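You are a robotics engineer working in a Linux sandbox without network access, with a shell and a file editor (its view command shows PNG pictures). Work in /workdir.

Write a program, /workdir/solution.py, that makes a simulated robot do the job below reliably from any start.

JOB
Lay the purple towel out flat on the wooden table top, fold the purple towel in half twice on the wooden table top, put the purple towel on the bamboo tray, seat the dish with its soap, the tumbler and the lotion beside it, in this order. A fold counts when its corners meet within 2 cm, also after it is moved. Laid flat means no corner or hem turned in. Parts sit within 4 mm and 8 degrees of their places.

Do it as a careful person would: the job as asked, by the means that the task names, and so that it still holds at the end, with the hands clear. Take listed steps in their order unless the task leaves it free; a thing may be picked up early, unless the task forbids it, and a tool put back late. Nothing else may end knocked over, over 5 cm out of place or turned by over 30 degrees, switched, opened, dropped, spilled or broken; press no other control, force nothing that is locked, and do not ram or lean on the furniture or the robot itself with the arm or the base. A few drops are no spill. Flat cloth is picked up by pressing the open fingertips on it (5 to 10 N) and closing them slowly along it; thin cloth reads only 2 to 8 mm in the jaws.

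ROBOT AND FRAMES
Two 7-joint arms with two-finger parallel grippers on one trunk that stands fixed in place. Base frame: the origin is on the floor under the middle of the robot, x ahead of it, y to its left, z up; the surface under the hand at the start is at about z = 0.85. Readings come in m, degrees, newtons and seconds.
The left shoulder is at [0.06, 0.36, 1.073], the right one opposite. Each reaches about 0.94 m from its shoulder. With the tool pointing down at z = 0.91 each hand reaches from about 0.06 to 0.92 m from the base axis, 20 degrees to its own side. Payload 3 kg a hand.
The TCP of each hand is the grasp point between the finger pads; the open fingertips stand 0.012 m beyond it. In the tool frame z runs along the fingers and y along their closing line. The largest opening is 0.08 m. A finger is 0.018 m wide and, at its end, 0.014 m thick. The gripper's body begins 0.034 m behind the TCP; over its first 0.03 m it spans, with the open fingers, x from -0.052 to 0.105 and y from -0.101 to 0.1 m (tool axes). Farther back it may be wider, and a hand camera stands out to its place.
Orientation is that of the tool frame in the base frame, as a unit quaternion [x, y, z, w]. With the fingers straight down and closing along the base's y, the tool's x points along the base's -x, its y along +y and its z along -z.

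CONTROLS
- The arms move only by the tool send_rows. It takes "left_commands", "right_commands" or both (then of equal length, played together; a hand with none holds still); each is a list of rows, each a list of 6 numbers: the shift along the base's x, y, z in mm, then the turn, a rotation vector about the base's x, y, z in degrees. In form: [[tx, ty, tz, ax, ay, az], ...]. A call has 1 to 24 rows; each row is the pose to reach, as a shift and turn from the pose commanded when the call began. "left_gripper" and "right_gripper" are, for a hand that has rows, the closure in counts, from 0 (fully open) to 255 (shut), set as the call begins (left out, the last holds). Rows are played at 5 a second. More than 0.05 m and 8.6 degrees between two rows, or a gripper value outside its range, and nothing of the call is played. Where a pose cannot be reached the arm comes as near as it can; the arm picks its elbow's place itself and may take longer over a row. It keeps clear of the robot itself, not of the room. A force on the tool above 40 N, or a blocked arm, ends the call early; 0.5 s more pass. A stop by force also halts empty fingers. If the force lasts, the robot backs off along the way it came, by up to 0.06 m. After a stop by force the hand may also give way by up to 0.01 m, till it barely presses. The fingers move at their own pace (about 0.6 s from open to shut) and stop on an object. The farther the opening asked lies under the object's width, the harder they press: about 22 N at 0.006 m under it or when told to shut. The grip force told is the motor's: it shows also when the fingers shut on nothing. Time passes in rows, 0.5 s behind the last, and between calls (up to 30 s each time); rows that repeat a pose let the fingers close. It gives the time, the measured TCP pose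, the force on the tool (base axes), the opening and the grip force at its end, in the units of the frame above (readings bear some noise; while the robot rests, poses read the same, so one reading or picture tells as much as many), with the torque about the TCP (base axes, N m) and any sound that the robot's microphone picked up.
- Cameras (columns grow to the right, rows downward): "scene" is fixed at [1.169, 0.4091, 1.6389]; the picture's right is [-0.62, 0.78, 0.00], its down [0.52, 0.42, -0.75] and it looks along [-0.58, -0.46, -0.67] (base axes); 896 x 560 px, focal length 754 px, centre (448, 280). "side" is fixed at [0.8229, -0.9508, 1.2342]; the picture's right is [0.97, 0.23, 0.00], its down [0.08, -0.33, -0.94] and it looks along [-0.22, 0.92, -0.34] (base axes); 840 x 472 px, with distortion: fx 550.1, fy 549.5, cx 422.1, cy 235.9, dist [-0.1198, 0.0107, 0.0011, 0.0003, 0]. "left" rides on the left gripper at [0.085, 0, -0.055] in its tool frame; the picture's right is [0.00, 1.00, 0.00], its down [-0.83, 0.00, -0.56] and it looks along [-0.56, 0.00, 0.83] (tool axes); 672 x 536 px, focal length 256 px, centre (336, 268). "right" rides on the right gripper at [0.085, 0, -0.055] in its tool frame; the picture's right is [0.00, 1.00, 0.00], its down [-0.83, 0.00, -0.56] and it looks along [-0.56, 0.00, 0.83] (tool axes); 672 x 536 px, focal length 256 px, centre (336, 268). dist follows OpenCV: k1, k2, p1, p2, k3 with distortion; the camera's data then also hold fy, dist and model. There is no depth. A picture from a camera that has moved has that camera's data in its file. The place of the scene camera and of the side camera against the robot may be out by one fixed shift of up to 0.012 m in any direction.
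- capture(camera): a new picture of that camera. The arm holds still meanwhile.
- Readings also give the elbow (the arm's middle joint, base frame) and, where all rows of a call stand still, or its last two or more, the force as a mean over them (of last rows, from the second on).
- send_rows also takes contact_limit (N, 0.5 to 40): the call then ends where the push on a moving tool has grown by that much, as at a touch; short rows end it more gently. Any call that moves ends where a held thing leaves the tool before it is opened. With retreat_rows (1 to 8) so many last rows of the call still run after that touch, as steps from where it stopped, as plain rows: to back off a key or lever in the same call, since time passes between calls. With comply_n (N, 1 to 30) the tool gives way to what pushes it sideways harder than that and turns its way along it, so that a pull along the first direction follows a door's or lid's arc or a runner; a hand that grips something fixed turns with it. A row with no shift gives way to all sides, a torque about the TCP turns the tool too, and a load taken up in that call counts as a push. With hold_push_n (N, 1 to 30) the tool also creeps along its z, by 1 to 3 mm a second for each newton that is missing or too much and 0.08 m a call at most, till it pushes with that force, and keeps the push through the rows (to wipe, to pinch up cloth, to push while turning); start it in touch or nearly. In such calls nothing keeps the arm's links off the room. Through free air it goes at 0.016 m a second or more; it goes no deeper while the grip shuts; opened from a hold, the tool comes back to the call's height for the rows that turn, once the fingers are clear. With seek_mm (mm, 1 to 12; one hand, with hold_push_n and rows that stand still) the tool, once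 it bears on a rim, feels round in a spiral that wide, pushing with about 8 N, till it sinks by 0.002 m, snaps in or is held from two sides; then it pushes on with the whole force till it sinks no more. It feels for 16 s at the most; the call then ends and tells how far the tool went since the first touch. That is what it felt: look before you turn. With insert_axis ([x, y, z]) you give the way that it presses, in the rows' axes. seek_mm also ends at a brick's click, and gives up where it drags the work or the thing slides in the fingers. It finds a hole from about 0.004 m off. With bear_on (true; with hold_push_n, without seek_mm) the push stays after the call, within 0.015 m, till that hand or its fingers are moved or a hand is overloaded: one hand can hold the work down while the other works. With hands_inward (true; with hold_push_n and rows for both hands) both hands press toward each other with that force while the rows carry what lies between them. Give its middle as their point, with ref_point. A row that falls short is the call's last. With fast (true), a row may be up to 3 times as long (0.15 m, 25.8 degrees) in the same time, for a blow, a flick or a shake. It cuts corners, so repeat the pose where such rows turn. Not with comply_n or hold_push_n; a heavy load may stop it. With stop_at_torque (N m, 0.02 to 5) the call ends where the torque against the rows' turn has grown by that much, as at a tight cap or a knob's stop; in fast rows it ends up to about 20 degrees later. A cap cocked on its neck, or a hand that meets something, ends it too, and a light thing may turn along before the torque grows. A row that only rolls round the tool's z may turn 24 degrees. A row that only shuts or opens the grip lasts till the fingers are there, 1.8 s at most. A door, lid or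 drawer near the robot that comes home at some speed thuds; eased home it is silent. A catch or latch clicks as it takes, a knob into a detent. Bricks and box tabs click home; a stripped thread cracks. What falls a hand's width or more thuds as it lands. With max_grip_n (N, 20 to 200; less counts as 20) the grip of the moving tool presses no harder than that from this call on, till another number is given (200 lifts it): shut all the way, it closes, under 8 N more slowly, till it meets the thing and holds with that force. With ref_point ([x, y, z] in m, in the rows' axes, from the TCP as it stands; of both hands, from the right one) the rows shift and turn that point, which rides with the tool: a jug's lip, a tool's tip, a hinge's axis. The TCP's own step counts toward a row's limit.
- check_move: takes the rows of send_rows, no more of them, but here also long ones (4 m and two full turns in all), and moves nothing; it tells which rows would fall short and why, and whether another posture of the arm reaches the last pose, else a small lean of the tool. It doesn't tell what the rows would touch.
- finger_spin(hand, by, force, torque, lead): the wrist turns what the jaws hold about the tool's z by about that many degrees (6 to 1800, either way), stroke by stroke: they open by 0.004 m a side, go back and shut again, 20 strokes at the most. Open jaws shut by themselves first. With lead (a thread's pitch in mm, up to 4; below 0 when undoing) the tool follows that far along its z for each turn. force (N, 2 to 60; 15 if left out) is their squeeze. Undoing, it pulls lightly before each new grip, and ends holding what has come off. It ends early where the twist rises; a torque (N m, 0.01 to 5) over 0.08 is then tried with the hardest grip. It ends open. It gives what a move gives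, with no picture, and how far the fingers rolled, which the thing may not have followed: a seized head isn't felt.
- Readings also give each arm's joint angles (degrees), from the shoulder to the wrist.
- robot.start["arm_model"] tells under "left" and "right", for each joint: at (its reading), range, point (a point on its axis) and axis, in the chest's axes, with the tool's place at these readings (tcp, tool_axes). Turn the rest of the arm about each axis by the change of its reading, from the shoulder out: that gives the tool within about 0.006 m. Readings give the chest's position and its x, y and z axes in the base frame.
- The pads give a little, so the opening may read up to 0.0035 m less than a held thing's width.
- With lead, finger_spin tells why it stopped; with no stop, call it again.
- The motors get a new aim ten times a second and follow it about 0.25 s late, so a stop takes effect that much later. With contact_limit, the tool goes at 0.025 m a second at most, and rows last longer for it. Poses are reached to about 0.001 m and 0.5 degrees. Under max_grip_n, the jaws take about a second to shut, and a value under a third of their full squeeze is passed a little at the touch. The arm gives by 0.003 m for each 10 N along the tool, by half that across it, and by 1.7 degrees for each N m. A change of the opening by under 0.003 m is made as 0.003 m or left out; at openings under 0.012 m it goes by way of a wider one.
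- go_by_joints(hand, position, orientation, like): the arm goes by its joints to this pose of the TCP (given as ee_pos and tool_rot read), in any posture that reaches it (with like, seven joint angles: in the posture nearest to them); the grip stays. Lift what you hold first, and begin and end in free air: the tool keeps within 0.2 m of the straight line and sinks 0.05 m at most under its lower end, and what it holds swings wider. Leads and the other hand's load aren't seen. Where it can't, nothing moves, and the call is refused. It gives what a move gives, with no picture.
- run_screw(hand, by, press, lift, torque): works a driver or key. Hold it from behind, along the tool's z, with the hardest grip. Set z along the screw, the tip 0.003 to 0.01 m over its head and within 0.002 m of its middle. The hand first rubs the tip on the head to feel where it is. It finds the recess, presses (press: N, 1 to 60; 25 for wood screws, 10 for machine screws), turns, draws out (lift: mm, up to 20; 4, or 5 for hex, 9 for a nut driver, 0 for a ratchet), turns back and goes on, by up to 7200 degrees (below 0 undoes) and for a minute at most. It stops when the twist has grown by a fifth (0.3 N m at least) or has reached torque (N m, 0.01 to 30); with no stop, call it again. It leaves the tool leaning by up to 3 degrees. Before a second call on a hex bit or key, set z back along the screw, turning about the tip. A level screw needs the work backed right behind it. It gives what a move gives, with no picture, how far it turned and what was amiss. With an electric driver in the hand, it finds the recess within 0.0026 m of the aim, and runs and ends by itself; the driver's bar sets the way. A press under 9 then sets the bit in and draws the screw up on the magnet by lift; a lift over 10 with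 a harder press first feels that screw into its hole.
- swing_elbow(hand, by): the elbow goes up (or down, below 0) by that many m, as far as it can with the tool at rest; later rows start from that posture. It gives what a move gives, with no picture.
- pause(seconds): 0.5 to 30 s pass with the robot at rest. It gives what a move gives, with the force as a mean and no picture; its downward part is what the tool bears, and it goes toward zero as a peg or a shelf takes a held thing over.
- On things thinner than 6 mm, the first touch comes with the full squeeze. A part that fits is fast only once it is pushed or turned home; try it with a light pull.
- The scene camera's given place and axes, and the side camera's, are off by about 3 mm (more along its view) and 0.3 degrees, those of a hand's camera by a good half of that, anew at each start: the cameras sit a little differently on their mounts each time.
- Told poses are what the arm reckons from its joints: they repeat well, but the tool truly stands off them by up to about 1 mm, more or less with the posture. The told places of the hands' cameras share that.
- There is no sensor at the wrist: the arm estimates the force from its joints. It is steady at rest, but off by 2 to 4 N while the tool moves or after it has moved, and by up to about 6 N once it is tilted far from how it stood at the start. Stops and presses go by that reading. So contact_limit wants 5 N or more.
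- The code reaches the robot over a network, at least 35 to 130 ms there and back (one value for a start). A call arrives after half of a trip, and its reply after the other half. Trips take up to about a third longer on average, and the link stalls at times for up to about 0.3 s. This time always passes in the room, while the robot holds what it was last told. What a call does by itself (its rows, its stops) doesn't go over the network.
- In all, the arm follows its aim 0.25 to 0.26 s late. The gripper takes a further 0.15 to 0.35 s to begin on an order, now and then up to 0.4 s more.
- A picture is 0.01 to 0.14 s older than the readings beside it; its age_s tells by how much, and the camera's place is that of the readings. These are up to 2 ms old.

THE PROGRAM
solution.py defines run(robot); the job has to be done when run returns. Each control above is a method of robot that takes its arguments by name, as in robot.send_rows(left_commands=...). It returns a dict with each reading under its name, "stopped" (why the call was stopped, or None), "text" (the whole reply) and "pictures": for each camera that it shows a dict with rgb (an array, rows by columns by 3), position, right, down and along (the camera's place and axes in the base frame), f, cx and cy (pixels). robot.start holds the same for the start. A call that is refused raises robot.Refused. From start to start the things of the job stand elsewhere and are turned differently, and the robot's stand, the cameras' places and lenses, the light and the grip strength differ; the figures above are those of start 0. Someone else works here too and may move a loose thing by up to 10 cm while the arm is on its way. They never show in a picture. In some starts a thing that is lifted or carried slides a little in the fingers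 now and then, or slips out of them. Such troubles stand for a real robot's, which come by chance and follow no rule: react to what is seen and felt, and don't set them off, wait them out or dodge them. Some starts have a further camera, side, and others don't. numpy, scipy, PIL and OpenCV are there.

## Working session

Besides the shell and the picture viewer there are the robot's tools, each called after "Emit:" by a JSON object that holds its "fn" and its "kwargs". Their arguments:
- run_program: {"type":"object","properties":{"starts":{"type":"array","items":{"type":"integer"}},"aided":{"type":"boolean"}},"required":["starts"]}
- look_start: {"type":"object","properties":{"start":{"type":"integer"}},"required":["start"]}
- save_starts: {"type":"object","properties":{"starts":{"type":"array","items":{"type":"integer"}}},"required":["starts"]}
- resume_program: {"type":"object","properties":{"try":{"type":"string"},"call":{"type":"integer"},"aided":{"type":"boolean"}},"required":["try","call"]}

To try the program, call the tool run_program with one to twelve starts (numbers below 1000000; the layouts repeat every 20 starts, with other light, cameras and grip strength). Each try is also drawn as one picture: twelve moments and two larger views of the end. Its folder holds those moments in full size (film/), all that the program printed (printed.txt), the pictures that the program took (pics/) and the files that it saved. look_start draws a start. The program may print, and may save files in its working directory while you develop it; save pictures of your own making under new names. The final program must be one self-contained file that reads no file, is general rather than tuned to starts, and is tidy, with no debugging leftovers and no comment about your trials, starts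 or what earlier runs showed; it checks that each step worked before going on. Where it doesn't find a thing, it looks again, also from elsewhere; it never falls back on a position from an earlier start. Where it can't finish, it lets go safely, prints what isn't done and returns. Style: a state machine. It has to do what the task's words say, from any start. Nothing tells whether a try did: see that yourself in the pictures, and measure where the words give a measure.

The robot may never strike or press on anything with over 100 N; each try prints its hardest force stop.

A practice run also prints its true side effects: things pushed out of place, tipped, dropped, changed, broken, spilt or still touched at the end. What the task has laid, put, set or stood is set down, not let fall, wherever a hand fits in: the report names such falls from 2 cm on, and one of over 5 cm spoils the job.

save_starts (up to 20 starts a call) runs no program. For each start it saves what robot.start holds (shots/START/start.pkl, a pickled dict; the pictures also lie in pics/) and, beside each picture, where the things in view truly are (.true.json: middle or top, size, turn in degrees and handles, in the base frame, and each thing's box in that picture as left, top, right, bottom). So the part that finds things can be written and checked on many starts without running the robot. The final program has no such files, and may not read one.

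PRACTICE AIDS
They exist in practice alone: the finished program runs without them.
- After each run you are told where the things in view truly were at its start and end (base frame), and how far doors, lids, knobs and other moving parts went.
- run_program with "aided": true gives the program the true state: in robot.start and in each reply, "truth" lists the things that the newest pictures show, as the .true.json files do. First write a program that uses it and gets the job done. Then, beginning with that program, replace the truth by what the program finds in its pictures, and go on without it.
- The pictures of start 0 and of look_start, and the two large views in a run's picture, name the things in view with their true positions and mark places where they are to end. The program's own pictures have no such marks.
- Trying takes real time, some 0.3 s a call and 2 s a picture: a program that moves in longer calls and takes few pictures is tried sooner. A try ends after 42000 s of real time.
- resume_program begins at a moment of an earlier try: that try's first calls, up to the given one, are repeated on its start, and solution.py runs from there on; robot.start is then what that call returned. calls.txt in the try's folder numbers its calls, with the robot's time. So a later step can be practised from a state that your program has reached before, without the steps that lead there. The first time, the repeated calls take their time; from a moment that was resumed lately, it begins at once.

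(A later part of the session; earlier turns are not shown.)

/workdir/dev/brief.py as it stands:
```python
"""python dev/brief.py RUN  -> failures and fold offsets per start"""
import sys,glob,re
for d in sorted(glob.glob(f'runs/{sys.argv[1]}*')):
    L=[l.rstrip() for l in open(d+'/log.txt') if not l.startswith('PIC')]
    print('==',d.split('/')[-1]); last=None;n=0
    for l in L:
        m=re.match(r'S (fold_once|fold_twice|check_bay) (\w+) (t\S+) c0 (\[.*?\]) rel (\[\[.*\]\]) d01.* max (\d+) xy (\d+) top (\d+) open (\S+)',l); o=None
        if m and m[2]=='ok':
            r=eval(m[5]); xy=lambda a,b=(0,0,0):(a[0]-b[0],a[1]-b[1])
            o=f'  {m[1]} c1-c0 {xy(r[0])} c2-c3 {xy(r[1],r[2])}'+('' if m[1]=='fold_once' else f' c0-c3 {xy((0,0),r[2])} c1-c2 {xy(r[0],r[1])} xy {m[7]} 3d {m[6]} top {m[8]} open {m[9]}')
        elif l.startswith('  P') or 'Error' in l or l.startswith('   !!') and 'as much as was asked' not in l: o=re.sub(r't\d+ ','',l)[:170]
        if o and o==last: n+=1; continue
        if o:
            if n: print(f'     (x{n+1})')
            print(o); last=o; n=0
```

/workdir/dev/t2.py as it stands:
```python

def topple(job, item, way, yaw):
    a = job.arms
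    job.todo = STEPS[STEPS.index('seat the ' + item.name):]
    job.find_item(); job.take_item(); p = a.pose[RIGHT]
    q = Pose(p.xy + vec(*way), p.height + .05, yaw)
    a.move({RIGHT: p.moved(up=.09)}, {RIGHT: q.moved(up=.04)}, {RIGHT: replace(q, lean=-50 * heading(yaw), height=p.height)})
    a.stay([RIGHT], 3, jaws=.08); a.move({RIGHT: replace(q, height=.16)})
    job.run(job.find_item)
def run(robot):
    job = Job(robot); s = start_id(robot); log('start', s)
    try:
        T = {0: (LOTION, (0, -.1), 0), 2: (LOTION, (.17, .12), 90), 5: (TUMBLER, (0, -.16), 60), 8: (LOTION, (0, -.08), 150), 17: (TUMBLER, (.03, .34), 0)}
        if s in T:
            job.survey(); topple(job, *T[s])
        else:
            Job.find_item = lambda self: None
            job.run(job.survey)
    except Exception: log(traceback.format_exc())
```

Emit:
{"fn": "run_program", "kwargs": {"starts": [18,6,13,12,1,3,14,0,2,5,8,17], "aided": true}}

```text
start 18: the program ran to its end; ended at 162 s after 116 calls; force stops 0; side effects: none; picture: runs/029_start18/film.png
truly, at the start (base frame, m): purple towel middle [0.548, 0.47, 0.862], its own corners [[0.604, 0.338, 0.853], [0.611, 0.338, 0.871], [0.543, 0.613, 0.877], [0.471, 0.598, 0.853]], 31% lying open; wooden table top top [0.785, -0.1, 0.85], turned -90.0 degrees; bamboo tray top [0.665, -0.116, 0.856], turned -90.0 degrees; ribbed soap dish middle [0.459, -0.057, 0.864], turned -4.0 degrees; guest soap middle [0.453, -0.16, 0.867], turned -59.0 degrees; teal tumbler middle [0.447, -0.242, 0.894], turned -94.0 degrees; guest lotion bottle middle [0.443, -0.308, 0.894], turned -94.0 degrees; bamboo guest tray middle [0.665, -0.17, 0.863], turned -90.0 degrees; guest goods tray middle [0.452, -0.168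, 0.854], turned -94.0 degrees; orange tablet middle [0.709, 0.535, 0.857], turned 90.0 degrees; pink tablet middle [0.73, 0.514, 0.857], turned 90.0 degrees; foundation brush middle [0.81, 0.357, 0.857], turned 87.0 degrees; tablet dish middle [0.73, 0.535, 0.857], turned 90.0 degrees
truly, at the end (base frame, m): purple towel middle [0.663, -0.112, 0.87], its own corners [[0.578, -0.192, 0.864], [0.574, -0.179, 0.875], [0.576, -0.166, 0.86], [0.584, -0.187, 0.86]], 26% lying open; wooden table top top [0.785, -0.1, 0.85], turned -90.0 degrees; bamboo tray top [0.665, -0.116, 0.856], turned -90.0 degrees; ribbed soap dish middle [0.459, -0.057, 0.864], turned -4.0 degrees; guest soap middle [0.453, -0.16, 0.867], turned -59.0 degrees; teal tumbler middle [0.447, -0.242, 0.894], turned -94.0 degrees; guest lotion bottle middle [0.443, -0.308, 0.894], turned -94.0 degrees; bamboo guest tray middle [0.665, -0.17, 0.863], turned -90.0 degrees; orange tablet middle [0.709, 0.535, 0.857], turned 90.0 degrees; pink tablet middle [0.73, 0.514, 0.857], turned 90.0 degrees; guest goods tray middle [0.452, -0.168, 0.854], turned -94.0 degrees; tablet dish middle [0.73, 0.535, 0.857], turned 90.0 degrees; white tablet middle [0.73, 0.556, 0.857], turned 90.0 degrees; yellow tablet middle [0.751, 0.535, 0.857], turned 90.0 degrees; foundation brush middle [0.81, 0.357, 0.857], turned 87.0 degrees; new brush head middle [0.862, 0.15, 0.892], turned 90.0 degrees
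truly, parts that move: nail lamp start button slides from 0 (shut) to 3 (open) mm: -0 at the start, -0 to -0 on the way, -0 at the end; tweezers leg turns from 6 (shut) to 0 (open) degrees: -0 at the start, -0 to -0 on the way, -0 at the end; toothbrush button slides from 0 (shut) to 3 (open) mm: -0 at the start, -0 to -0 on the way, -0 at the end

start 6: the program ran to its end; ended at 177 s after 131 calls; force stops 0; side effects: none; picture: runs/029_start6/film.png
truly, at the start (base frame, m): purple towel middle [0.517, 0.452, 0.862], its own corners [[0.513, 0.309, 0.853], [0.519, 0.306, 0.871], [0.573, 0.584, 0.878], [0.5, 0.601, 0.853]], 30% lying open; wooden table top top [0.785, -0.15, 0.85], turned -90.0 degrees; bamboo tray top [0.665, -0.167, 0.856], turned -90.0 degrees; ribbed soap dish middle [0.47, -0.107, 0.864], turned -5.0 degrees; guest soap middle [0.462, -0.211, 0.867], turned -60.0 degrees; teal tumbler middle [0.455, -0.293, 0.894], turned -95.0 degrees; guest lotion bottle middle [0.45, -0.358, 0.894], turned -95.0 degrees; guest goods tray middle [0.461, -0.219, 0.854], turned -95.0 degrees; bamboo guest tray middle [0.665, -0.22, 0.863], turned -90.0 degrees; worn brush head middle [0.898, 0.15, 1.043], turned -90.0 degrees; toothbrush button middle [0.885, 0.15, 0.95], slid to -0.0 (shut 0.0, open 0.003); foundation brush middle [0.81, 0.307, 0.857], turned 87.0 degrees; new brush head middle [0.862, 0.1, 0.892], turned 90.0 degrees; electric toothbrush middle [0.9, 0.15, 0.925], turned -90.0 degrees; powder brush middle [0.85, 0.307, 0.86], turned 94.0 degrees; pink tablet middle [0.73, 0.464, 0.857], turned 90.0 degrees
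truly, at the end (base frame, m): purple towel middle [0.666, -0.164, 0.869], its own corners [[0.58, -0.246, 0.865], [0.583, -0.226, 0.878], [0.576, -0.222, 0.86], [0.58, -0.235, 0.862]], 27% lying open; wooden table top top [0.785, -0.15, 0.85], turned -90.0 degrees; bamboo tray top [0.665, -0.167, 0.856], turned -90.0 degrees; ribbed soap dish middle [0.47, -0.107, 0.864], turned -5.0 degrees; guest soap middle [0.462, -0.211, 0.867], turned -60.0 degrees; teal tumbler middle [0.455, -0.293, 0.894], turned -95.0 degrees; guest lotion bottle middle [0.45, -0.358, 0.894], turned -95.0 degrees; bamboo guest tray middle [0.665, -0.22, 0.863], turned -90.0 degrees; orange tablet middle [0.709, 0.485, 0.857], turned 90.0 degrees; guest goods tray middle [0.461, -0.219, 0.854], turned -95.0 degrees; pink tablet middle [0.73, 0.464, 0.857], turned 90.0 degrees; tablet dish middle [0.73, 0.485, 0.857], turned 90.0 degrees; white tablet middle [0.73, 0.506, 0.857], turned 90.0 degrees; yellow tablet middle [0.751, 0.485, 0.857], turned 90.0 degrees; foundation brush middle [0.81, 0.307, 0.857], turned 87.0 degrees; new brush head middle [0.862, 0.1, 0.892], turned 90.0 degrees
truly, parts that move: toothbrush button slides from 0 (shut) to 3 (open) mm: -0 at the start, -0 to -0 on the way, -0 at the end; nail lamp start button slides from 0 (shut) to 3 (open) mm: -0 at the start, -0 to -0 on the way, -0 at the end; tweezers leg turns from 6 (shut) to 0 (open) degrees: -0 at the start, -0 to -0 on the way, -0 at the end

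start 13: the program ran to its end; ended at 144 s after 95 calls; force stops 0; side effects: none; picture: runs/029_start13/film.png
truly, at the start (base frame, m): purple towel middle [0.53, 0.363, 0.862], its own corners [[0.511, 0.222, 0.853], [0.517, 0.217, 0.871], [0.599, 0.489, 0.877], [0.529, 0.513, 0.853]], 31% lying open; wooden table top top [0.785, -0.2, 0.85], turned -90.0 degrees; bamboo tray top [0.665, -0.217, 0.856], turned -90.0 degrees; ribbed soap dish middle [0.443, -0.162, 0.864], turned 2.0 degrees; guest soap middle [0.44, -0.243, 0.867], turned 98.0 degrees; teal tumbler middle [0.449, -0.348, 0.894], turned -88.0 degrees; guest lotion bottle middle [0.444, -0.42, 0.894], turned -165.0 degrees; worn brush head middle [0.898, 0.1, 1.043], turned -90.0 degrees; toothbrush button middle [0.885, 0.1, 0.95], slid to -0.0 (shut 0.0, open 0.003); foundation brush middle [0.81, 0.257, 0.857], turned 87.0 degrees; electric toothbrush middle [0.9, 0.1, 0.925], turned -90.0 degrees; new brush head middle [0.862, 0.05, 0.892], turned 90.0 degrees; powder brush middle [0.85, 0.257, 0.86], turned 94.0 degrees; guest goods tray middle [0.447, -0.274, 0.854], turned -88.0 degrees; pink tablet middle [0.73, 0.414, 0.857], turned 90.0 degrees; bamboo guest tray middle [0.665, -0.27, 0.863], turned -90.0 degrees
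truly, at the end (base frame, m): purple towel middle [0.661, -0.212, 0.871], its own corners [[0.571, -0.284, 0.867], [0.572, -0.272, 0.877], [0.566, -0.263, 0.861], [0.574, -0.279, 0.861]], 26% lying open; wooden table top top [0.785, -0.2, 0.85], turned -90.0 degrees; bamboo tray top [0.665, -0.217, 0.856], turned -90.0 degrees; ribbed soap dish middle [0.443, -0.162, 0.864], turned 2.0 degrees; guest soap middle [0.44, -0.243, 0.867], turned 98.0 degrees; teal tumbler middle [0.449, -0.348, 0.894], turned -88.0 degrees; guest lotion bottle middle [0.444, -0.42, 0.894], turned -165.0 degrees; bamboo guest tray middle [0.665, -0.27, 0.863], turned -90.0 degrees; guest goods tray middle [0.447, -0.274, 0.854], turned -88.0 degrees; tablet dish middle [0.73, 0.435, 0.857], turned 90.0 degrees; foundation brush middle [0.81, 0.257, 0.857], turned 87.0 degrees; new brush head middle [0.862, 0.05, 0.892], turned 90.0 degrees; powder brush middle [0.85, 0.257, 0.86], turned 94.0 degrees; water jug middle [0.717, 0.6, 0.915], turned 180.0 degrees; battery tester button middle [0.978, -0.104, 0.874], slid to -0.0 (shut 0.0, open 0.003); battery charger middle [0.995, -0.215, 0.869], turned -90.0 degrees
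truly, parts that move: toothbrush button slides from 0 (shut) to 3 (open) mm: -0 at the start, -0 to -0 on the way, -0 at the end; nail lamp start button slides from 0 (shut) to 3 (open) mm: -0 at the start, -0 to -0 on the way, -0 at the end; tweezers leg turns from 6 (shut) to 0 (open) degrees: -0 at the start, -0 to -0 on the way, -0 at the end; battery tester button slides from 0 (shut) to 3 (open) mm: -0 at the start, -0 to -0 on the way, -0 at the end

start 12: the program ran to its end; ended at 170 s after 112 calls; force stops 0; side effects: none; picture: runs/029_start12/film.png
truly, at the start (base frame, m): purple towel middle [0.683, 0.444, 0.862], its own corners [[0.679, 0.301, 0.853], [0.686, 0.298, 0.871], [0.738, 0.576, 0.878], [0.666, 0.593, 0.853]], 31% lying open; wooden table top top [0.935, -0.1, 0.85], turned -90.0 degrees; bamboo tray top [0.815, -0.117, 0.856], turned -90.0 degrees; ribbed soap dish middle [0.617, -0.063, 0.864], turned -3.0 degrees; guest soap middle [0.611, -0.167, 0.867], turned -58.0 degrees; teal tumbler middle [0.606, -0.249, 0.894], turned -93.0 degrees; guest lotion bottle middle [0.603, -0.315, 0.894], turned -93.0 degrees; guest goods tray middle [0.61, -0.175, 0.854], turned -93.0 degrees; bamboo guest tray middle [0.815, -0.17, 0.863], turned -90.0 degrees
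truly, at the end (base frame, m): purple towel middle [0.801, -0.117, 0.868], its own corners [[0.714, -0.198, 0.86], [0.713, -0.181, 0.872], [0.709, -0.157, 0.86], [0.707, -0.166, 0.865]], 28% lying open; wooden table top top [0.935, -0.1, 0.85], turned -90.0 degrees; bamboo tray top [0.815, -0.117, 0.856], turned -90.0 degrees; ribbed soap dish middle [0.617, -0.063, 0.864], turned -3.0 degrees; guest soap middle [0.611, -0.167, 0.867], turned -58.0 degrees; teal tumbler middle [0.606, -0.249, 0.894], turned -93.0 degrees; guest lotion bottle middle [0.603, -0.315, 0.894], turned -93.0 degrees; bamboo guest tray middle [0.815, -0.17, 0.863], turned -90.0 degrees; orange tablet middle [0.859, 0.535, 0.857], turned 90.0 degrees; guest goods tray middle [0.61, -0.175, 0.854], turned -93.0 degrees; pink tablet middle [0.88, 0.514, 0.857], turned 90.0 degrees; tablet dish middle [0.88, 0.535, 0.857], turned 90.0 degrees; white tablet middle [0.88, 0.556, 0.857], turned 90.0 degrees; yellow tablet middle [0.901, 0.535, 0.857], turned 90.0 degrees; foundation brush middle [0.96, 0.357, 0.857], turned 87.0 degrees; new brush head middle [1.012, 0.15, 0.892], turned 90.0 degrees
truly, parts that move: nail lamp start button slides from 0 (shut) to 3 (open) mm: -0 at the start, -0 to -0 on the way, -0 at the end; tweezers leg turns from 6 (shut) to 0 (open) degrees: -0 at the start, -0 to -0 on the way, -0 at the end; battery tester button slides from 0 (shut) to 3 (open) mm: -0 at the start, -0 to -0 on the way, -0 at the end; toothbrush button slides from 0 (shut) to 3 (open) mm: -0 at the start, -0 to -0 on the way, -0 at the end

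start 1: the program ran to its end; ended at 154 s after 106 calls; force stops 0; side effects: none; picture: runs/029_start1/film.png
truly, at the start (base frame, m): purple towel middle [0.501, 0.351, 0.862], its own corners [[0.514, 0.209, 0.853], [0.521, 0.206, 0.871], [0.54, 0.489, 0.878], [0.466, 0.497, 0.853]], 31% lying open; wooden table top top [0.835, -0.15, 0.85], turned -90.0 degrees; bamboo tray top [0.715, -0.166, 0.856], turned -90.0 degrees; ribbed soap dish middle [0.516, -0.126, 0.864], turned -2.0 degrees; guest soap middle [0.513, -0.23, 0.867], turned -57.0 degrees; teal tumbler middle [0.51, -0.312, 0.894], turned -92.0 degrees; guest lotion bottle middle [0.508, -0.378, 0.894], turned -92.0 degrees; guest goods tray middle [0.512, -0.238, 0.854], turned -92.0 degrees; bamboo guest tray middle [0.715, -0.22, 0.863], turned -90.0 degrees; pink tablet middle [0.78, 0.464, 0.857], turned 90.0 degrees; orange tablet middle [0.759, 0.485, 0.857], turned 90.0 degrees; worn brush head middle [0.948, 0.15, 1.043], turned -90.0 degrees; foundation brush middle [0.86, 0.307, 0.857], turned 87.0 degrees; tablet dish middle [0.78, 0.485, 0.857], turned 90.0 degrees; yellow tablet middle [0.801, 0.485, 0.857], turned 90.0 degrees; white tablet middle [0.78, 0.506, 0.857], turned 90.0 degrees
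truly, at the end (base frame, m): purple towel middle [0.718, -0.166, 0.872], its own corners [[0.627, -0.234, 0.86], [0.624, -0.223, 0.869], [0.63, -0.206, 0.859], [0.645, -0.231, 0.859]], 25% lying open; wooden table top top [0.835, -0.15, 0.85], turned -90.0 degrees; bamboo tray top [0.715, -0.166, 0.856], turned -90.0 degrees; ribbed soap dish middle [0.516, -0.126, 0.864], turned -2.0 degrees; guest soap middle [0.513, -0.23, 0.867], turned -57.0 degrees; teal tumbler middle [0.51, -0.312, 0.894], turned -92.0 degrees; guest lotion bottle middle [0.508, -0.378, 0.894], turned -92.0 degrees; bamboo guest tray middle [0.715, -0.22, 0.863], turned -90.0 degrees; guest goods tray middle [0.512, -0.238, 0.854], turned -92.0 degrees; orange tablet middle [0.759, 0.485, 0.857], turned 90.0 degrees; pink tablet middle [0.78, 0.464, 0.857], turned 90.0 degrees; tablet dish middle [0.78, 0.485, 0.857], turned 90.0 degrees; yellow tablet middle [0.801, 0.485, 0.857], turned 90.0 degrees; new brush head middle [0.912, 0.1, 0.892], turned 90.0 degrees; battery tester button middle [1.028, -0.054, 0.874], slid to -0.0 (shut 0.0, open 0.003); foundation brush middle [0.86, 0.307, 0.857], turned 87.0 degrees
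truly, parts that move: nail lamp start button slides from 0 (shut) to 3 (open) mm: -0 at the start, -0 to -0 on the way, -0 at the end; tweezers leg turns from 6 (shut) to 0 (open) degrees: -0 at the start, -0 to -0 on the way, -0 at the end; battery tester button slides from 0 (shut) to 3 (open) mm: -0 at the start, -0 to -0 on the way, -0 at the end; toothbrush button slides from 0 (shut) to 3 (open) mm: -0 at the start, -0 to -0 on the way, -0 at the end

start 3: the program ran to its end; ended at 240 s after 166 calls; force stops 0; side effects: none; picture: runs/029_start3/film.png
truly, at the start (base frame, m): purple towel middle [0.565, 0.33, 0.862], its own corners [[0.61, 0.194, 0.853], [0.617, 0.193, 0.871], [0.572, 0.473, 0.877], [0.498, 0.464, 0.853]], 31% lying open; wooden table top top [0.835, -0.2, 0.85], turned -90.0 degrees; bamboo tray top [0.715, -0.216, 0.856], turned -90.0 degrees; ribbed soap dish middle [0.519, -0.174, 0.864], turned -2.0 degrees; guest soap middle [0.515, -0.278, 0.867], turned -57.0 degrees; teal tumbler middle [0.512, -0.36, 0.894], turned -92.0 degrees; guest lotion bottle middle [0.51, -0.426, 0.894], turned -92.0 degrees; guest goods tray middle [0.515, -0.286, 0.854], turned -92.0 degrees; bamboo guest tray middle [0.715, -0.27, 0.863], turned -90.0 degrees; worn brush head middle [0.948, 0.1, 1.043], turned -90.0 degrees; toothbrush button middle [0.935, 0.1, 0.95], slid to -0.0 (shut 0.0, open 0.003); foundation brush middle [0.86, 0.257, 0.857], turned 87.0 degrees; pink tablet middle [0.78, 0.414, 0.857], turned 90.0 degrees; powder brush middle [0.9, 0.257, 0.86], turned 94.0 degrees; electric toothbrush middle [0.95, 0.1, 0.925], turned -90.0 degrees; orange tablet middle [0.759, 0.435, 0.857], turned 90.0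 degrees
truly, at the end (base frame, m): purple towel middle [0.714, -0.212, 0.869], its own corners [[0.62, -0.274, 0.873], [0.637, -0.293, 0.859], [0.62, -0.265, 0.867], [0.625, -0.254, 0.86]], 27% lying open; wooden table top top [0.835, -0.2, 0.85], turned -90.0 degrees; bamboo tray top [0.715, -0.216, 0.856], turned -90.0 degrees; ribbed soap dish middle [0.519, -0.174, 0.864], turned -2.0 degrees; guest soap middle [0.515, -0.278, 0.867], turned -57.0 degrees; teal tumbler middle [0.512, -0.36, 0.894], turned -92.0 degrees; guest lotion bottle middle [0.51, -0.426, 0.894], turned -92.0 degrees; bamboo guest tray middle [0.715, -0.27, 0.863], turned -90.0 degrees; guest goods tray middle [0.515, -0.286, 0.854], turned -92.0 degrees; orange tablet middle [0.759, 0.435, 0.857], turned 90.0 degrees; pink tablet middle [0.78, 0.414, 0.857], turned 90.0 degrees; tablet dish middle [0.78, 0.435, 0.857], turned 90.0 degrees; white tablet middle [0.78, 0.456, 0.857], turned 90.0 degrees; yellow tablet middle [0.801, 0.435, 0.857], turned 90.0 degrees; new brush head middle [0.912, 0.05, 0.892], turned 90.0 degrees; battery tester button middle [1.028, -0.104, 0.874], slid to -0.0 (shut 0.0, open 0.003)
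truly, parts that move: toothbrush button slides from 0 (shut) to 3 (open) mm: -0 at the start, -0 to -0 on the way, -0 at the end; nail lamp start button slides from 0 (shut) to 3 (open) mm: -0 at the start, -0 to -0 on the way, -0 at the end; tweezers leg turns from 6 (shut) to 0 (open) degrees: -0 at the start, -0 to -0 on the way, -0 at the end; brush washer start button slides from 0 (shut) to 3 (open) mm: -0 at the start, -0 to -0 on the way, -0 at the end; battery tester button slides from 0 (shut) to 3 (open) mm: -0 at the start, -0 to -0 on the way, -0 at the end

start 14: the program ran to its end; ended at 145 s after 97 calls; force stops 0; side effects: none; picture: runs/029_start14/film.png
truly, at the start (base frame, m): purple towel middle [0.607, 0.227, 0.862], its own corners [[0.652, 0.091, 0.853], [0.659, 0.09, 0.871], [0.614, 0.369, 0.877], [0.54, 0.361, 0.853]], 31% lying open; wooden table top top [0.885, -0.25, 0.85], turned -90.0 degrees; bamboo tray top [0.765, -0.267, 0.856], turned -90.0 degrees; ribbed soap dish middle [0.545, -0.21, 0.864], turned 2.0 degrees; guest soap middle [0.549, -0.314, 0.867], turned -53.0 degrees; teal tumbler middle [0.552, -0.396, 0.894], turned -88.0 degrees; guest lotion bottle middle [0.554, -0.461, 0.894], turned -88.0 degrees; guest goods tray middle [0.549, -0.322, 0.854], turned -88.0 degrees; bamboo guest tray middle [0.765, -0.32, 0.863], turned -90.0 degrees
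truly, at the end (base frame, m): purple towel middle [0.766, -0.261, 0.871], its own corners [[0.697, -0.348, 0.869], [0.687, -0.33, 0.874], [0.676, -0.327, 0.863], [0.679, -0.329, 0.868]], 26% lying open; wooden table top top [0.885, -0.25, 0.85], turned -90.0 degrees; bamboo tray top [0.765, -0.267, 0.856], turned -90.0 degrees; ribbed soap dish middle [0.545, -0.21, 0.864], turned 2.0 degrees; guest soap middle [0.549, -0.314, 0.867], turned -53.0 degrees; teal tumbler middle [0.552, -0.396, 0.894], turned -88.0 degrees; guest lotion bottle middle [0.554, -0.461, 0.894], turned -88.0 degrees; bamboo guest tray middle [0.765, -0.32, 0.863], turned -90.0 degrees; orange tablet middle [0.809, 0.385, 0.857], turned 90.0 degrees; pink tablet middle [0.83, 0.364, 0.857], turned 90.0 degrees; guest goods tray middle [0.549, -0.322, 0.854], turned -88.0 degrees; tablet dish middle [0.83, 0.385, 0.857], turned 90.0 degrees; white tablet middle [0.83, 0.406, 0.857], turned 90.0 degrees; yellow tablet middle [0.851, 0.385, 0.857], turned 90.0 degrees; foundation brush middle [0.91, 0.207, 0.857], turned 87.0 degrees; new brush head middle [0.962, 0.0, 0.892], turned 90.0 degrees
truly, parts that move: nail lamp start button slides from 0 (shut) to 3 (open) mm: -0 at the start, -0 to -0 on the way, -0 at the end; tweezers leg turns from 6 (shut) to 0 (open) degrees: -0 at the start, -0 to -0 on the way, -0 at the end; battery tester button slides from 0 (shut) to 3 (open) mm: -0 at the start, -0 to -0 on the way, -0 at the end; toothbrush button slides from 0 (shut) to 3 (open) mm: -0 at the start, -0 to -0 on the way, -0 at the end

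start 0: the program ran to its end; ended at 123 s after 82 calls; force stops 0; side effects: none; picture: runs/029_start0/film.png
truly, at the start (base frame, m): purple towel middle [0.654, 0.28, 0.862], its own corners [[0.699, 0.144, 0.853], [0.707, 0.143, 0.871], [0.661, 0.422, 0.877], [0.587, 0.414, 0.853]], 31% lying open; wooden table top top [0.935, -0.3, 0.85], turned -90.0 degrees; bamboo tray top [0.815, -0.317, 0.856], turned -90.0 degrees; ribbed soap dish middle [0.608, -0.259, 0.864], turned 1.0 degrees; guest soap middle [0.611, -0.363, 0.867], turned -54.0 degrees; teal tumbler middle [0.613, -0.445, 0.894], turned -89.0 degrees; guest lotion bottle middle [0.591, -0.506, 0.894], turned -99.0 degrees; guest goods tray middle [0.611, -0.371, 0.854], turned -89.0 degrees; bamboo guest tray middle [0.815, -0.37, 0.863], turned -90.0 degrees; orange tablet middle [0.859, 0.335, 0.857], turned 90.0 degrees; pink tablet middle [0.88, 0.314, 0.857], turned 90.0 degrees
truly, at the end (base frame, m): purple towel middle [0.654, 0.28, 0.862], its own corners [[0.699, 0.144, 0.853], [0.707, 0.143, 0.871], [0.661, 0.422, 0.877], [0.587, 0.414, 0.853]], 31% lying open; wooden table top top [0.935, -0.3, 0.85], turned -90.0 degrees; bamboo tray top [0.82, -0.316, 0.856], turned -91.0 degrees; ribbed soap dish middle [0.683, -0.008, 0.864], turned -11.0 degrees; guest soap middle [0.685, -0.077, 0.867], turned -103.0 degrees; teal tumbler middle [0.746, -0.253, 0.882], turned -110.0 degrees; guest lotion bottle middle [0.646, -0.114, 0.871], turned -139.0 degrees; guest goods tray middle [0.662, -0.126, 0.854], turned -101.0 degrees; bamboo guest tray middle [0.819, -0.369, 0.863], turned -91.0 degrees; new brush head middle [1.012, -0.05, 0.892], turned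 90.0 degrees; toothbrush button middle [1.035, 0.0, 0.95], slid to -0.0 (shut 0.0, open 0.003); worn brush head middle [1.048, 0.0, 1.043], turned -90.0 degrees; electric toothbrush middle [1.05, 0.0, 0.925], turned -90.0 degrees
truly, parts that move: nail lamp start button slides from 0 (shut) to 3 (open) mm: -0 at the start, -0 to -0 on the way, -0 at the end; tweezers leg turns from 6 (shut) to 0 (open) degrees: -0 at the start, -0 to -0 on the way, -0 at the end; battery tester button slides from 0 (shut) to 3 (open) mm: -0 at the start, -0 to -0 on the way, -0 at the end; toothbrush button slides from 0 (shut) to 3 (open) mm: -0 at the start, -0 to -0 on the way, -0 at the end

start 2: the program ran to its end; ended at 178 s after 113 calls; force stops 0; side effects: none; picture: runs/029_start2/film.png
truly, at the start (base frame, m): purple towel middle [0.507, 0.228, 0.862], its own corners [[0.495, 0.086, 0.853], [0.501, 0.082, 0.871], [0.569, 0.357, 0.877], [0.498, 0.378, 0.853]], 31% lying open; wooden table top top [0.785, -0.3, 0.85], turned -90.0 degrees; bamboo tray top [0.665, -0.316, 0.856], turned -90.0 degrees; ribbed soap dish middle [0.46, -0.247, 0.864], turned 1.0 degrees; guest soap middle [0.462, -0.351, 0.867], turned -54.0 degrees; teal tumbler middle [0.447, -0.441, 0.894], turned 179.0 degrees; guest lotion bottle middle [0.465, -0.499, 0.894], turned -89.0 degrees; guest goods tray middle [0.462, -0.359, 0.854], turned -89.0 degrees; worn brush head middle [0.898, 0.0, 1.043], turned -90.0 degrees; bamboo guest tray middle [0.665, -0.37, 0.863], turned -90.0 degrees; toothbrush button middle [0.885, 0.0, 0.95], slid to -0.0 (shut 0.0, open 0.003); foundation brush middle [0.81, 0.157, 0.857], turned 87.0 degrees; electric toothbrush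 middle [0.9, 0.0, 0.925], turned -90.0 degrees; powder brush middle [0.85, 0.157, 0.86], turned 94.0 degrees; new brush head middle [0.862, -0.05, 0.892], turned 90.0 degrees; pink tablet middle [0.73, 0.314, 0.857], turned 90.0 degrees
truly, at the end (base frame, m): purple towel middle [0.507, 0.228, 0.862], its own corners [[0.495, 0.086, 0.853], [0.501, 0.082, 0.871], [0.569, 0.357, 0.877], [0.498, 0.378, 0.853]], 31% lying open; wooden table top top [0.785, -0.3, 0.85], turned -90.0 degrees; bamboo tray top [0.665, -0.317, 0.856], turned -90.0 degrees; ribbed soap dish middle [0.46, -0.247, 0.864], turned 1.0 degrees; guest soap middle [0.598, -0.478, 0.868], turned -89.0 degrees; teal tumbler middle [0.685, -0.479, 0.895], turned 179.0 degrees; guest lotion bottle middle [0.754, -0.479, 0.895], turned 168.0 degrees; bamboo guest tray middle [0.665, -0.371, 0.863], turned -90.0 degrees; guest goods tray middle [0.462, -0.359, 0.854], turned -89.0 degrees; nail lamp start button middle [0.967, -0.551, 0.958], slid to -0.0 (shut 0.0, open 0.003); orange tablet middle [0.709, 0.335, 0.857], turned 90.0 degrees; pink tablet middle [0.73, 0.314, 0.857], turned 90.0 degrees; white tablet middle [0.73, 0.356, 0.857], turned 90.0 degrees; tablet dish middle [0.73, 0.335, 0.857], turned 90.0 degrees; water jug middle [0.717, 0.5, 0.915], turned -180.0 degrees; yellow tablet middle [0.751, 0.335, 0.857], turned 90.0 degrees
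truly, parts that move: toothbrush button slides from 0 (shut) to 3 (open) mm: -0 at the start, -0 to -0 on the way, -0 at the end; nail lamp start button slides from 0 (shut) to 3 (open) mm: -0 at the start, -0 to -0 on the way, -0 at the end; tweezers leg turns from 6 (shut) to 0 (open) degrees: -0 at the start, -0 to -0 on the way, -0 at the end; battery tester button slides from 0 (shut) to 3 (open) mm: -0 at the start, -0 to -0 on the way, -0 at the end

start 5: the program ran to its end; ended at 65 s after 51 calls; force stops 0; side effects: none; picture: runs/029_start5/film.png
truly, at the start (base frame, m): purple towel middle [0.672, 0.428, 0.862], its own corners [[0.669, 0.285, 0.853], [0.676, 0.282, 0.871], [0.726, 0.561, 0.878], [0.654, 0.577, 0.853]], 31% lying open; wooden table top top [0.885, -0.1, 0.85], turned -90.0 degrees; bamboo tray top [0.765, -0.116, 0.856], turned -90.0 degrees; ribbed soap dish middle [0.546, -0.081, 0.864], turned 4.0 degrees; guest soap middle [0.554, -0.185, 0.867], turned -51.0 degrees; teal tumbler middle [0.561, -0.267, 0.894], turned -86.0 degrees; guest lotion bottle middle [0.566, -0.332, 0.894], turned -86.0 degrees; guest goods tray middle [0.555, -0.193, 0.854], turned -86.0 degrees; bamboo guest tray middle [0.765, -0.17, 0.863], turned -90.0 degrees; foundation brush middle [0.91, 0.357, 0.857], turned 87.0 degrees; orange tablet middle [0.809, 0.535, 0.857], turned 90.0 degrees; worn brush head middle [0.998, 0.2, 1.043], turned -90.0 degrees; pink tablet middle [0.83, 0.514, 0.857], turned 90.0 degrees
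truly, at the end (base frame, m): purple towel middle [0.672, 0.428, 0.862], its own corners [[0.669, 0.285, 0.853], [0.676, 0.282, 0.871], [0.726, 0.561, 0.878], [0.654, 0.577, 0.853]], 31% lying open; wooden table top top [0.885, -0.1, 0.85], turned -90.0 degrees; bamboo tray top [0.765, -0.116, 0.856], turned -90.0 degrees; ribbed soap dish middle [0.546, -0.081, 0.864], turned 4.0 degrees; guest soap middle [0.554, -0.185, 0.867], turned -51.0 degrees; teal tumbler middle [0.562, -0.423, 0.876], turned -33.0 degrees; guest lotion bottle middle [0.566, -0.332, 0.894], turned -86.0 degrees; guest goods tray middle [0.555, -0.193, 0.854], turned -86.0 degrees; bamboo guest tray middle [0.765, -0.17, 0.863], turned -90.0 degrees
truly, parts that move: nail lamp start button slides from 0 (shut) to 3 (open) mm: -0 at the start, -0 to -0 on the way, -0 at the end; tweezers leg turns from 6 (shut) to 0 (open) degrees: -0 at the start, -0 to -0 on the way, -0 at the end; battery tester button slides from 0 (shut) to 3 (open) mm: -0 at the start, -0 to -0 on the way, -0 at the end

start 8: the program ran to its end; ended at 182 s after 119 calls; force stops 0; side effects: none; picture: runs/029_start8/film.png
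truly, at the start (base frame, m): purple towel middle [0.601, 0.437, 0.862], its own corners [[0.604, 0.294, 0.853], [0.611, 0.291, 0.871], [0.65, 0.571, 0.878], [0.577, 0.585, 0.853]], 31% lying open; wooden table top top [0.835, -0.15, 0.85], turned -90.0 degrees; bamboo tray top [0.715, -0.167, 0.856], turned -90.0 degrees; ribbed soap dish middle [0.515, -0.108, 0.864], turned 0.0 degrees; guest soap middle [0.515, -0.212, 0.867], turned -55.0 degrees; teal tumbler middle [0.515, -0.294, 0.894], turned -90.0 degrees; guest lotion bottle middle [0.543, -0.358, 0.894], turned 152.0 degrees; guest goods tray middle [0.515, -0.22, 0.854], turned -90.0 degrees; bamboo guest tray middle [0.715, -0.22, 0.863], turned -90.0 degrees; foundation brush middle [0.86, 0.307, 0.857], turned 87.0 degrees; worn brush head middle [0.948, 0.15, 1.043], turned -90.0 degrees; pink tablet middle [0.78, 0.464, 0.857], turned 90.0 degrees; orange tablet middle [0.759, 0.485, 0.857], turned 90.0 degrees; toothbrush button middle [0.935, 0.15, 0.95], slid to -0.0 (shut 0.0, open 0.003); tablet dish middle [0.78, 0.485, 0.857], turned 90.0 degrees; powder brush middle [0.9, 0.307, 0.86], turned 94.0 degrees
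truly, at the end (base frame, m): purple towel middle [0.601, 0.437, 0.862], its own corners [[0.604, 0.294, 0.853], [0.611, 0.291, 0.871], [0.65, 0.571, 0.878], [0.577, 0.585, 0.853]], 31% lying open; wooden table top top [0.835, -0.15, 0.85], turned -90.0 degrees; bamboo tray top [0.715, -0.167, 0.856], turned -90.0 degrees; ribbed soap dish middle [0.515, -0.108, 0.864], turned 0.0 degrees; guest soap middle [0.648, -0.329, 0.868], turned -90.0 degrees; teal tumbler middle [0.735, -0.328, 0.895], turned -89.0 degrees; guest lotion bottle middle [0.804, -0.329, 0.895], turned 54.0 degrees; bamboo guest tray middle [0.715, -0.22, 0.863], turned -90.0 degrees; nail lamp start button middle [1.017, -0.401, 0.958], slid to -0.0 (shut 0.0, open 0.003); nail lamp middle [1.05, -0.365, 0.903], turned -90.0 degrees; guest goods tray middle [0.515, -0.22, 0.854], turned -90.0 degrees; tweezers middle [0.783, -0.615, 0.858], turned -88.0 degrees; tweezers leg middle [0.777, -0.614, 0.858], turned to -0.0 degrees (shut 6.0, open 0.0); battery charger middle [1.045, -0.165, 0.869], turned -90.0 degrees; pocket comb middle [0.816, -0.635, 0.856], turned -92.0 degrees; steel tool tray middle [0.82, -0.655, 0.858], turned -90.0 degrees
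truly, parts that move: toothbrush button slides from 0 (shut) to 3 (open) mm: -0 at the start, -0 to -0 on the way, -0 at the end; nail lamp start button slides from 0 (shut) to 3 (open) mm: -0 at the start, -0 to -0 on the way, -0 at the end; tweezers leg turns from 6 (shut) to 0 (open) degrees: -0 at the start, -0 to -0 on the way, -0 at the end; battery tester button slides from 0 (shut) to 3 (open) mm: -0 at the start, -0 to -0 on the way, -0 at the end

start 17: the program ran to its end; ended at 25 s after 15 calls; force stops 0; side effects: guest tumbler is still touched; picture: runs/029_start17/film.png
truly, at the start (base frame, m): purple towel middle [0.706, 0.242, 0.862], its own corners [[0.727, 0.101, 0.853], [0.734, 0.098, 0.871], [0.737, 0.382, 0.878], [0.663, 0.386, 0.853]], 31% lying open; wooden table top top [0.935, -0.25, 0.85], turned -90.0 degrees; bamboo tray top [0.815, -0.266, 0.856], turned -90.0 degrees; ribbed soap dish middle [0.62, -0.235, 0.864], turned -2.0 degrees; guest soap middle [0.617, -0.339, 0.867], turned -57.0 degrees; teal tumbler middle [0.614, -0.421, 0.894], turned -92.0 degrees; guest lotion bottle middle [0.611, -0.487, 0.894], turned -92.0 degrees; guest goods tray middle [0.616, -0.347, 0.854], turned -92.0 degrees; bamboo guest tray middle [0.815, -0.32, 0.863], turned -90.0 degrees; orange tablet middle [0.859, 0.385, 0.857], turned 90.0 degrees; pink tablet middle [0.88, 0.364, 0.857], turned 90.0 degrees
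truly, at the end (base frame, m): purple towel middle [0.706, 0.242, 0.862], its own corners [[0.727, 0.101, 0.853], [0.734, 0.098, 0.871], [0.737, 0.382, 0.878], [0.663, 0.386, 0.853]], 31% lying open; wooden table top top [0.935, -0.25, 0.85], turned -90.0 degrees; bamboo tray top [0.815, -0.266, 0.856], turned -90.0 degrees; ribbed soap dish middle [0.62, -0.235, 0.864], turned -2.0 degrees; guest soap middle [0.617, -0.339, 0.867], turned -57.0 degrees; teal tumbler middle [0.625, -0.082, 0.91], turned -143.0 degrees; guest lotion bottle middle [0.611, -0.487, 0.894], turned -92.0 degrees; guest goods tray middle [0.616, -0.347, 0.854], turned -92.0 degrees; bamboo guest tray middle [0.815, -0.32, 0.863], turned -90.0 degrees; new brush head middle [1.012, 0.0, 0.892], turned 90.0 degrees; toothbrush button middle [1.035, 0.05, 0.95], slid to -0.0 (shut 0.0, open 0.003); electric toothbrush middle [1.05, 0.05, 0.925], turned -90.0 degrees; foundation brush middle [0.96, 0.207, 0.857], turned 87.0 degrees; worn brush head middle [1.048, 0.05, 1.043], turned -90.0 degrees
truly, parts that move: nail lamp start button slides from 0 (shut) to 3 (open) mm: -0 at the start, -0 to -0 on the way, -0 at the end; tweezers leg turns from 6 (shut) to 0 (open) degrees: -0 at the start, -0 to -0 on the way, -0 at the end; battery tester button slides from 0 (shut) to 3 (open) mm: -0 at the start, -0 to -0 on the way, -0 at the end; toothbrush button slides from 0 (shut) to 3 (open) mm: -0 at the start, -0 to -0 on the way, -0 at the end
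```

```bash
cd /workdir
for s in 18 6 13 12 1 3 14; do python dev/brief.py 029_start$s | sed -n '1,14p' | cut -c1-190 | awk -v s=$s 'BEGIN{p=0} /^==/{p=($2=="029_start"s)} p'; done
```

```text
== 029_start18
  fold_once c1-c0 (0, -2) c2-c3 (-2, -1)
  fold_twice c1-c0 (-16, -2) c2-c3 (0, 1) c0-c3 (16, 4) c1-c2 (0, 1) xy 16 3d 19 top 33 open 0.27
  check_bay c1-c0 (-4, 13) c2-c3 (-8, 21) c0-c3 (-6, -5) c1-c2 (-2, -13) xy 26 3d 26 top 48 open 0.26
  P Not done: seat the dish, seat the soap, seat the tumbler, seat the lotion
== 029_start6
  fold_once c1-c0 (0, -1) c2-c3 (2, 0)
  fold_twice c1-c0 (-22, -4) c2-c3 (1, -3) c0-c3 (14, 1) c1-c2 (-9, 0) xy 22 3d 24 top 34 open 0.27
  check_bay c1-c0 (3, 20) c2-c3 (-4, 13) c0-c3 (0, -11) c1-c2 (7, -4) xy 24 3d 25 top 43 open 0.27
  P Not done: seat the dish, seat the soap, seat the tumbler, seat the lotion
== 029_start13
  fold_once c1-c0 (2, 0) c2-c3 (-2, -1)
  fold_twice c1-c0 (-14, -3) c2-c3 (1, 1) c0-c3 (14, 8) c1-c2 (-1, 4) xy 16 3d 18 top 33 open 0.28
  check_bay c1-c0 (1, 12) c2-c3 (-8, 16) c0-c3 (-3, -5) c1-c2 (6, -9) xy 22 3d 22 top 45 open 0.26
  P Not done: seat the dish, seat the soap, seat the tumbler, seat the lotion
== 029_start12
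  fold_once c1-c0 (-5, 0) c2-c3 (-4, 4)
  fold_twice c1-c0 (-19, 1) c2-c3 (4, 4) c0-c3 (20, 12) c1-c2 (-3, 9) xy 23 3d 23 top 33 open 0.27
  check_bay c1-c0 (-1, 17) c2-c3 (2, 9) c0-c3 (7, -32) c1-c2 (4, -24) xy 41 3d 41 top 45 open 0.28
  check_bay c1-c0 (-1, 17) c2-c3 (2, 9) c0-c3 (7, -32) c1-c2 (4, -24) xy 41 3d 41 top 44 open 0.28
  P Not done: seat the dish, seat the soap, seat the tumbler, seat the lotion
== 029_start1
  fold_once c1-c0 (-1, -6) c2-c3 (6, -2)
  fold_twice c1-c0 (-5, 3) c2-c3 (-2, -8) c0-c3 (-2, -8) c1-c2 (-5, 3) xy 9 3d 16 top 38 open 0.28
  check_bay c1-c0 (-3, 11) c2-c3 (-15, 25) c0-c3 (-18, -3) c1-c2 (-6, -17) xy 29 3d 29 top 50 open 0.25
  P Not done: seat the dish, seat the soap, seat the tumbler, seat the lotion
== 029_start3
  fold_once c1-c0 (-8, 0) c2-c3 (-1, -2)
  fold_twice c1-c0 (12, 10) c2-c3 (-1, 0) c0-c3 (3, 11) c1-c2 (16, 21) xy 26 3d 27 top 36 open 0.27
  check_bay c1-c0 (17, -19) c2-c3 (-5, -11) c0-c3 (-5, -20) c1-c2 (17, -28) xy 41 3d 41 top 47 open 0.27
  P Not done: seat the dish, seat the soap, seat the tumbler, seat the lotion
== 029_start14
  fold_once c1-c0 (7, 4) c2-c3 (-5, 7)
  fold_twice c1-c0 (-18, -5) c2-c3 (7, 4) c0-c3 (14, 15) c1-c2 (-11, 6) xy 21 3d 21 top 37 open 0.28
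  check_bay c1-c0 (-10, 18) c2-c3 (-3, 2) c0-c3 (18, -19) c1-c2 (11, -3) xy 30 3d 30 top 48 open 0.26
  P Not done: seat the dish, seat the soap, seat the tumbler, seat the lotion
```

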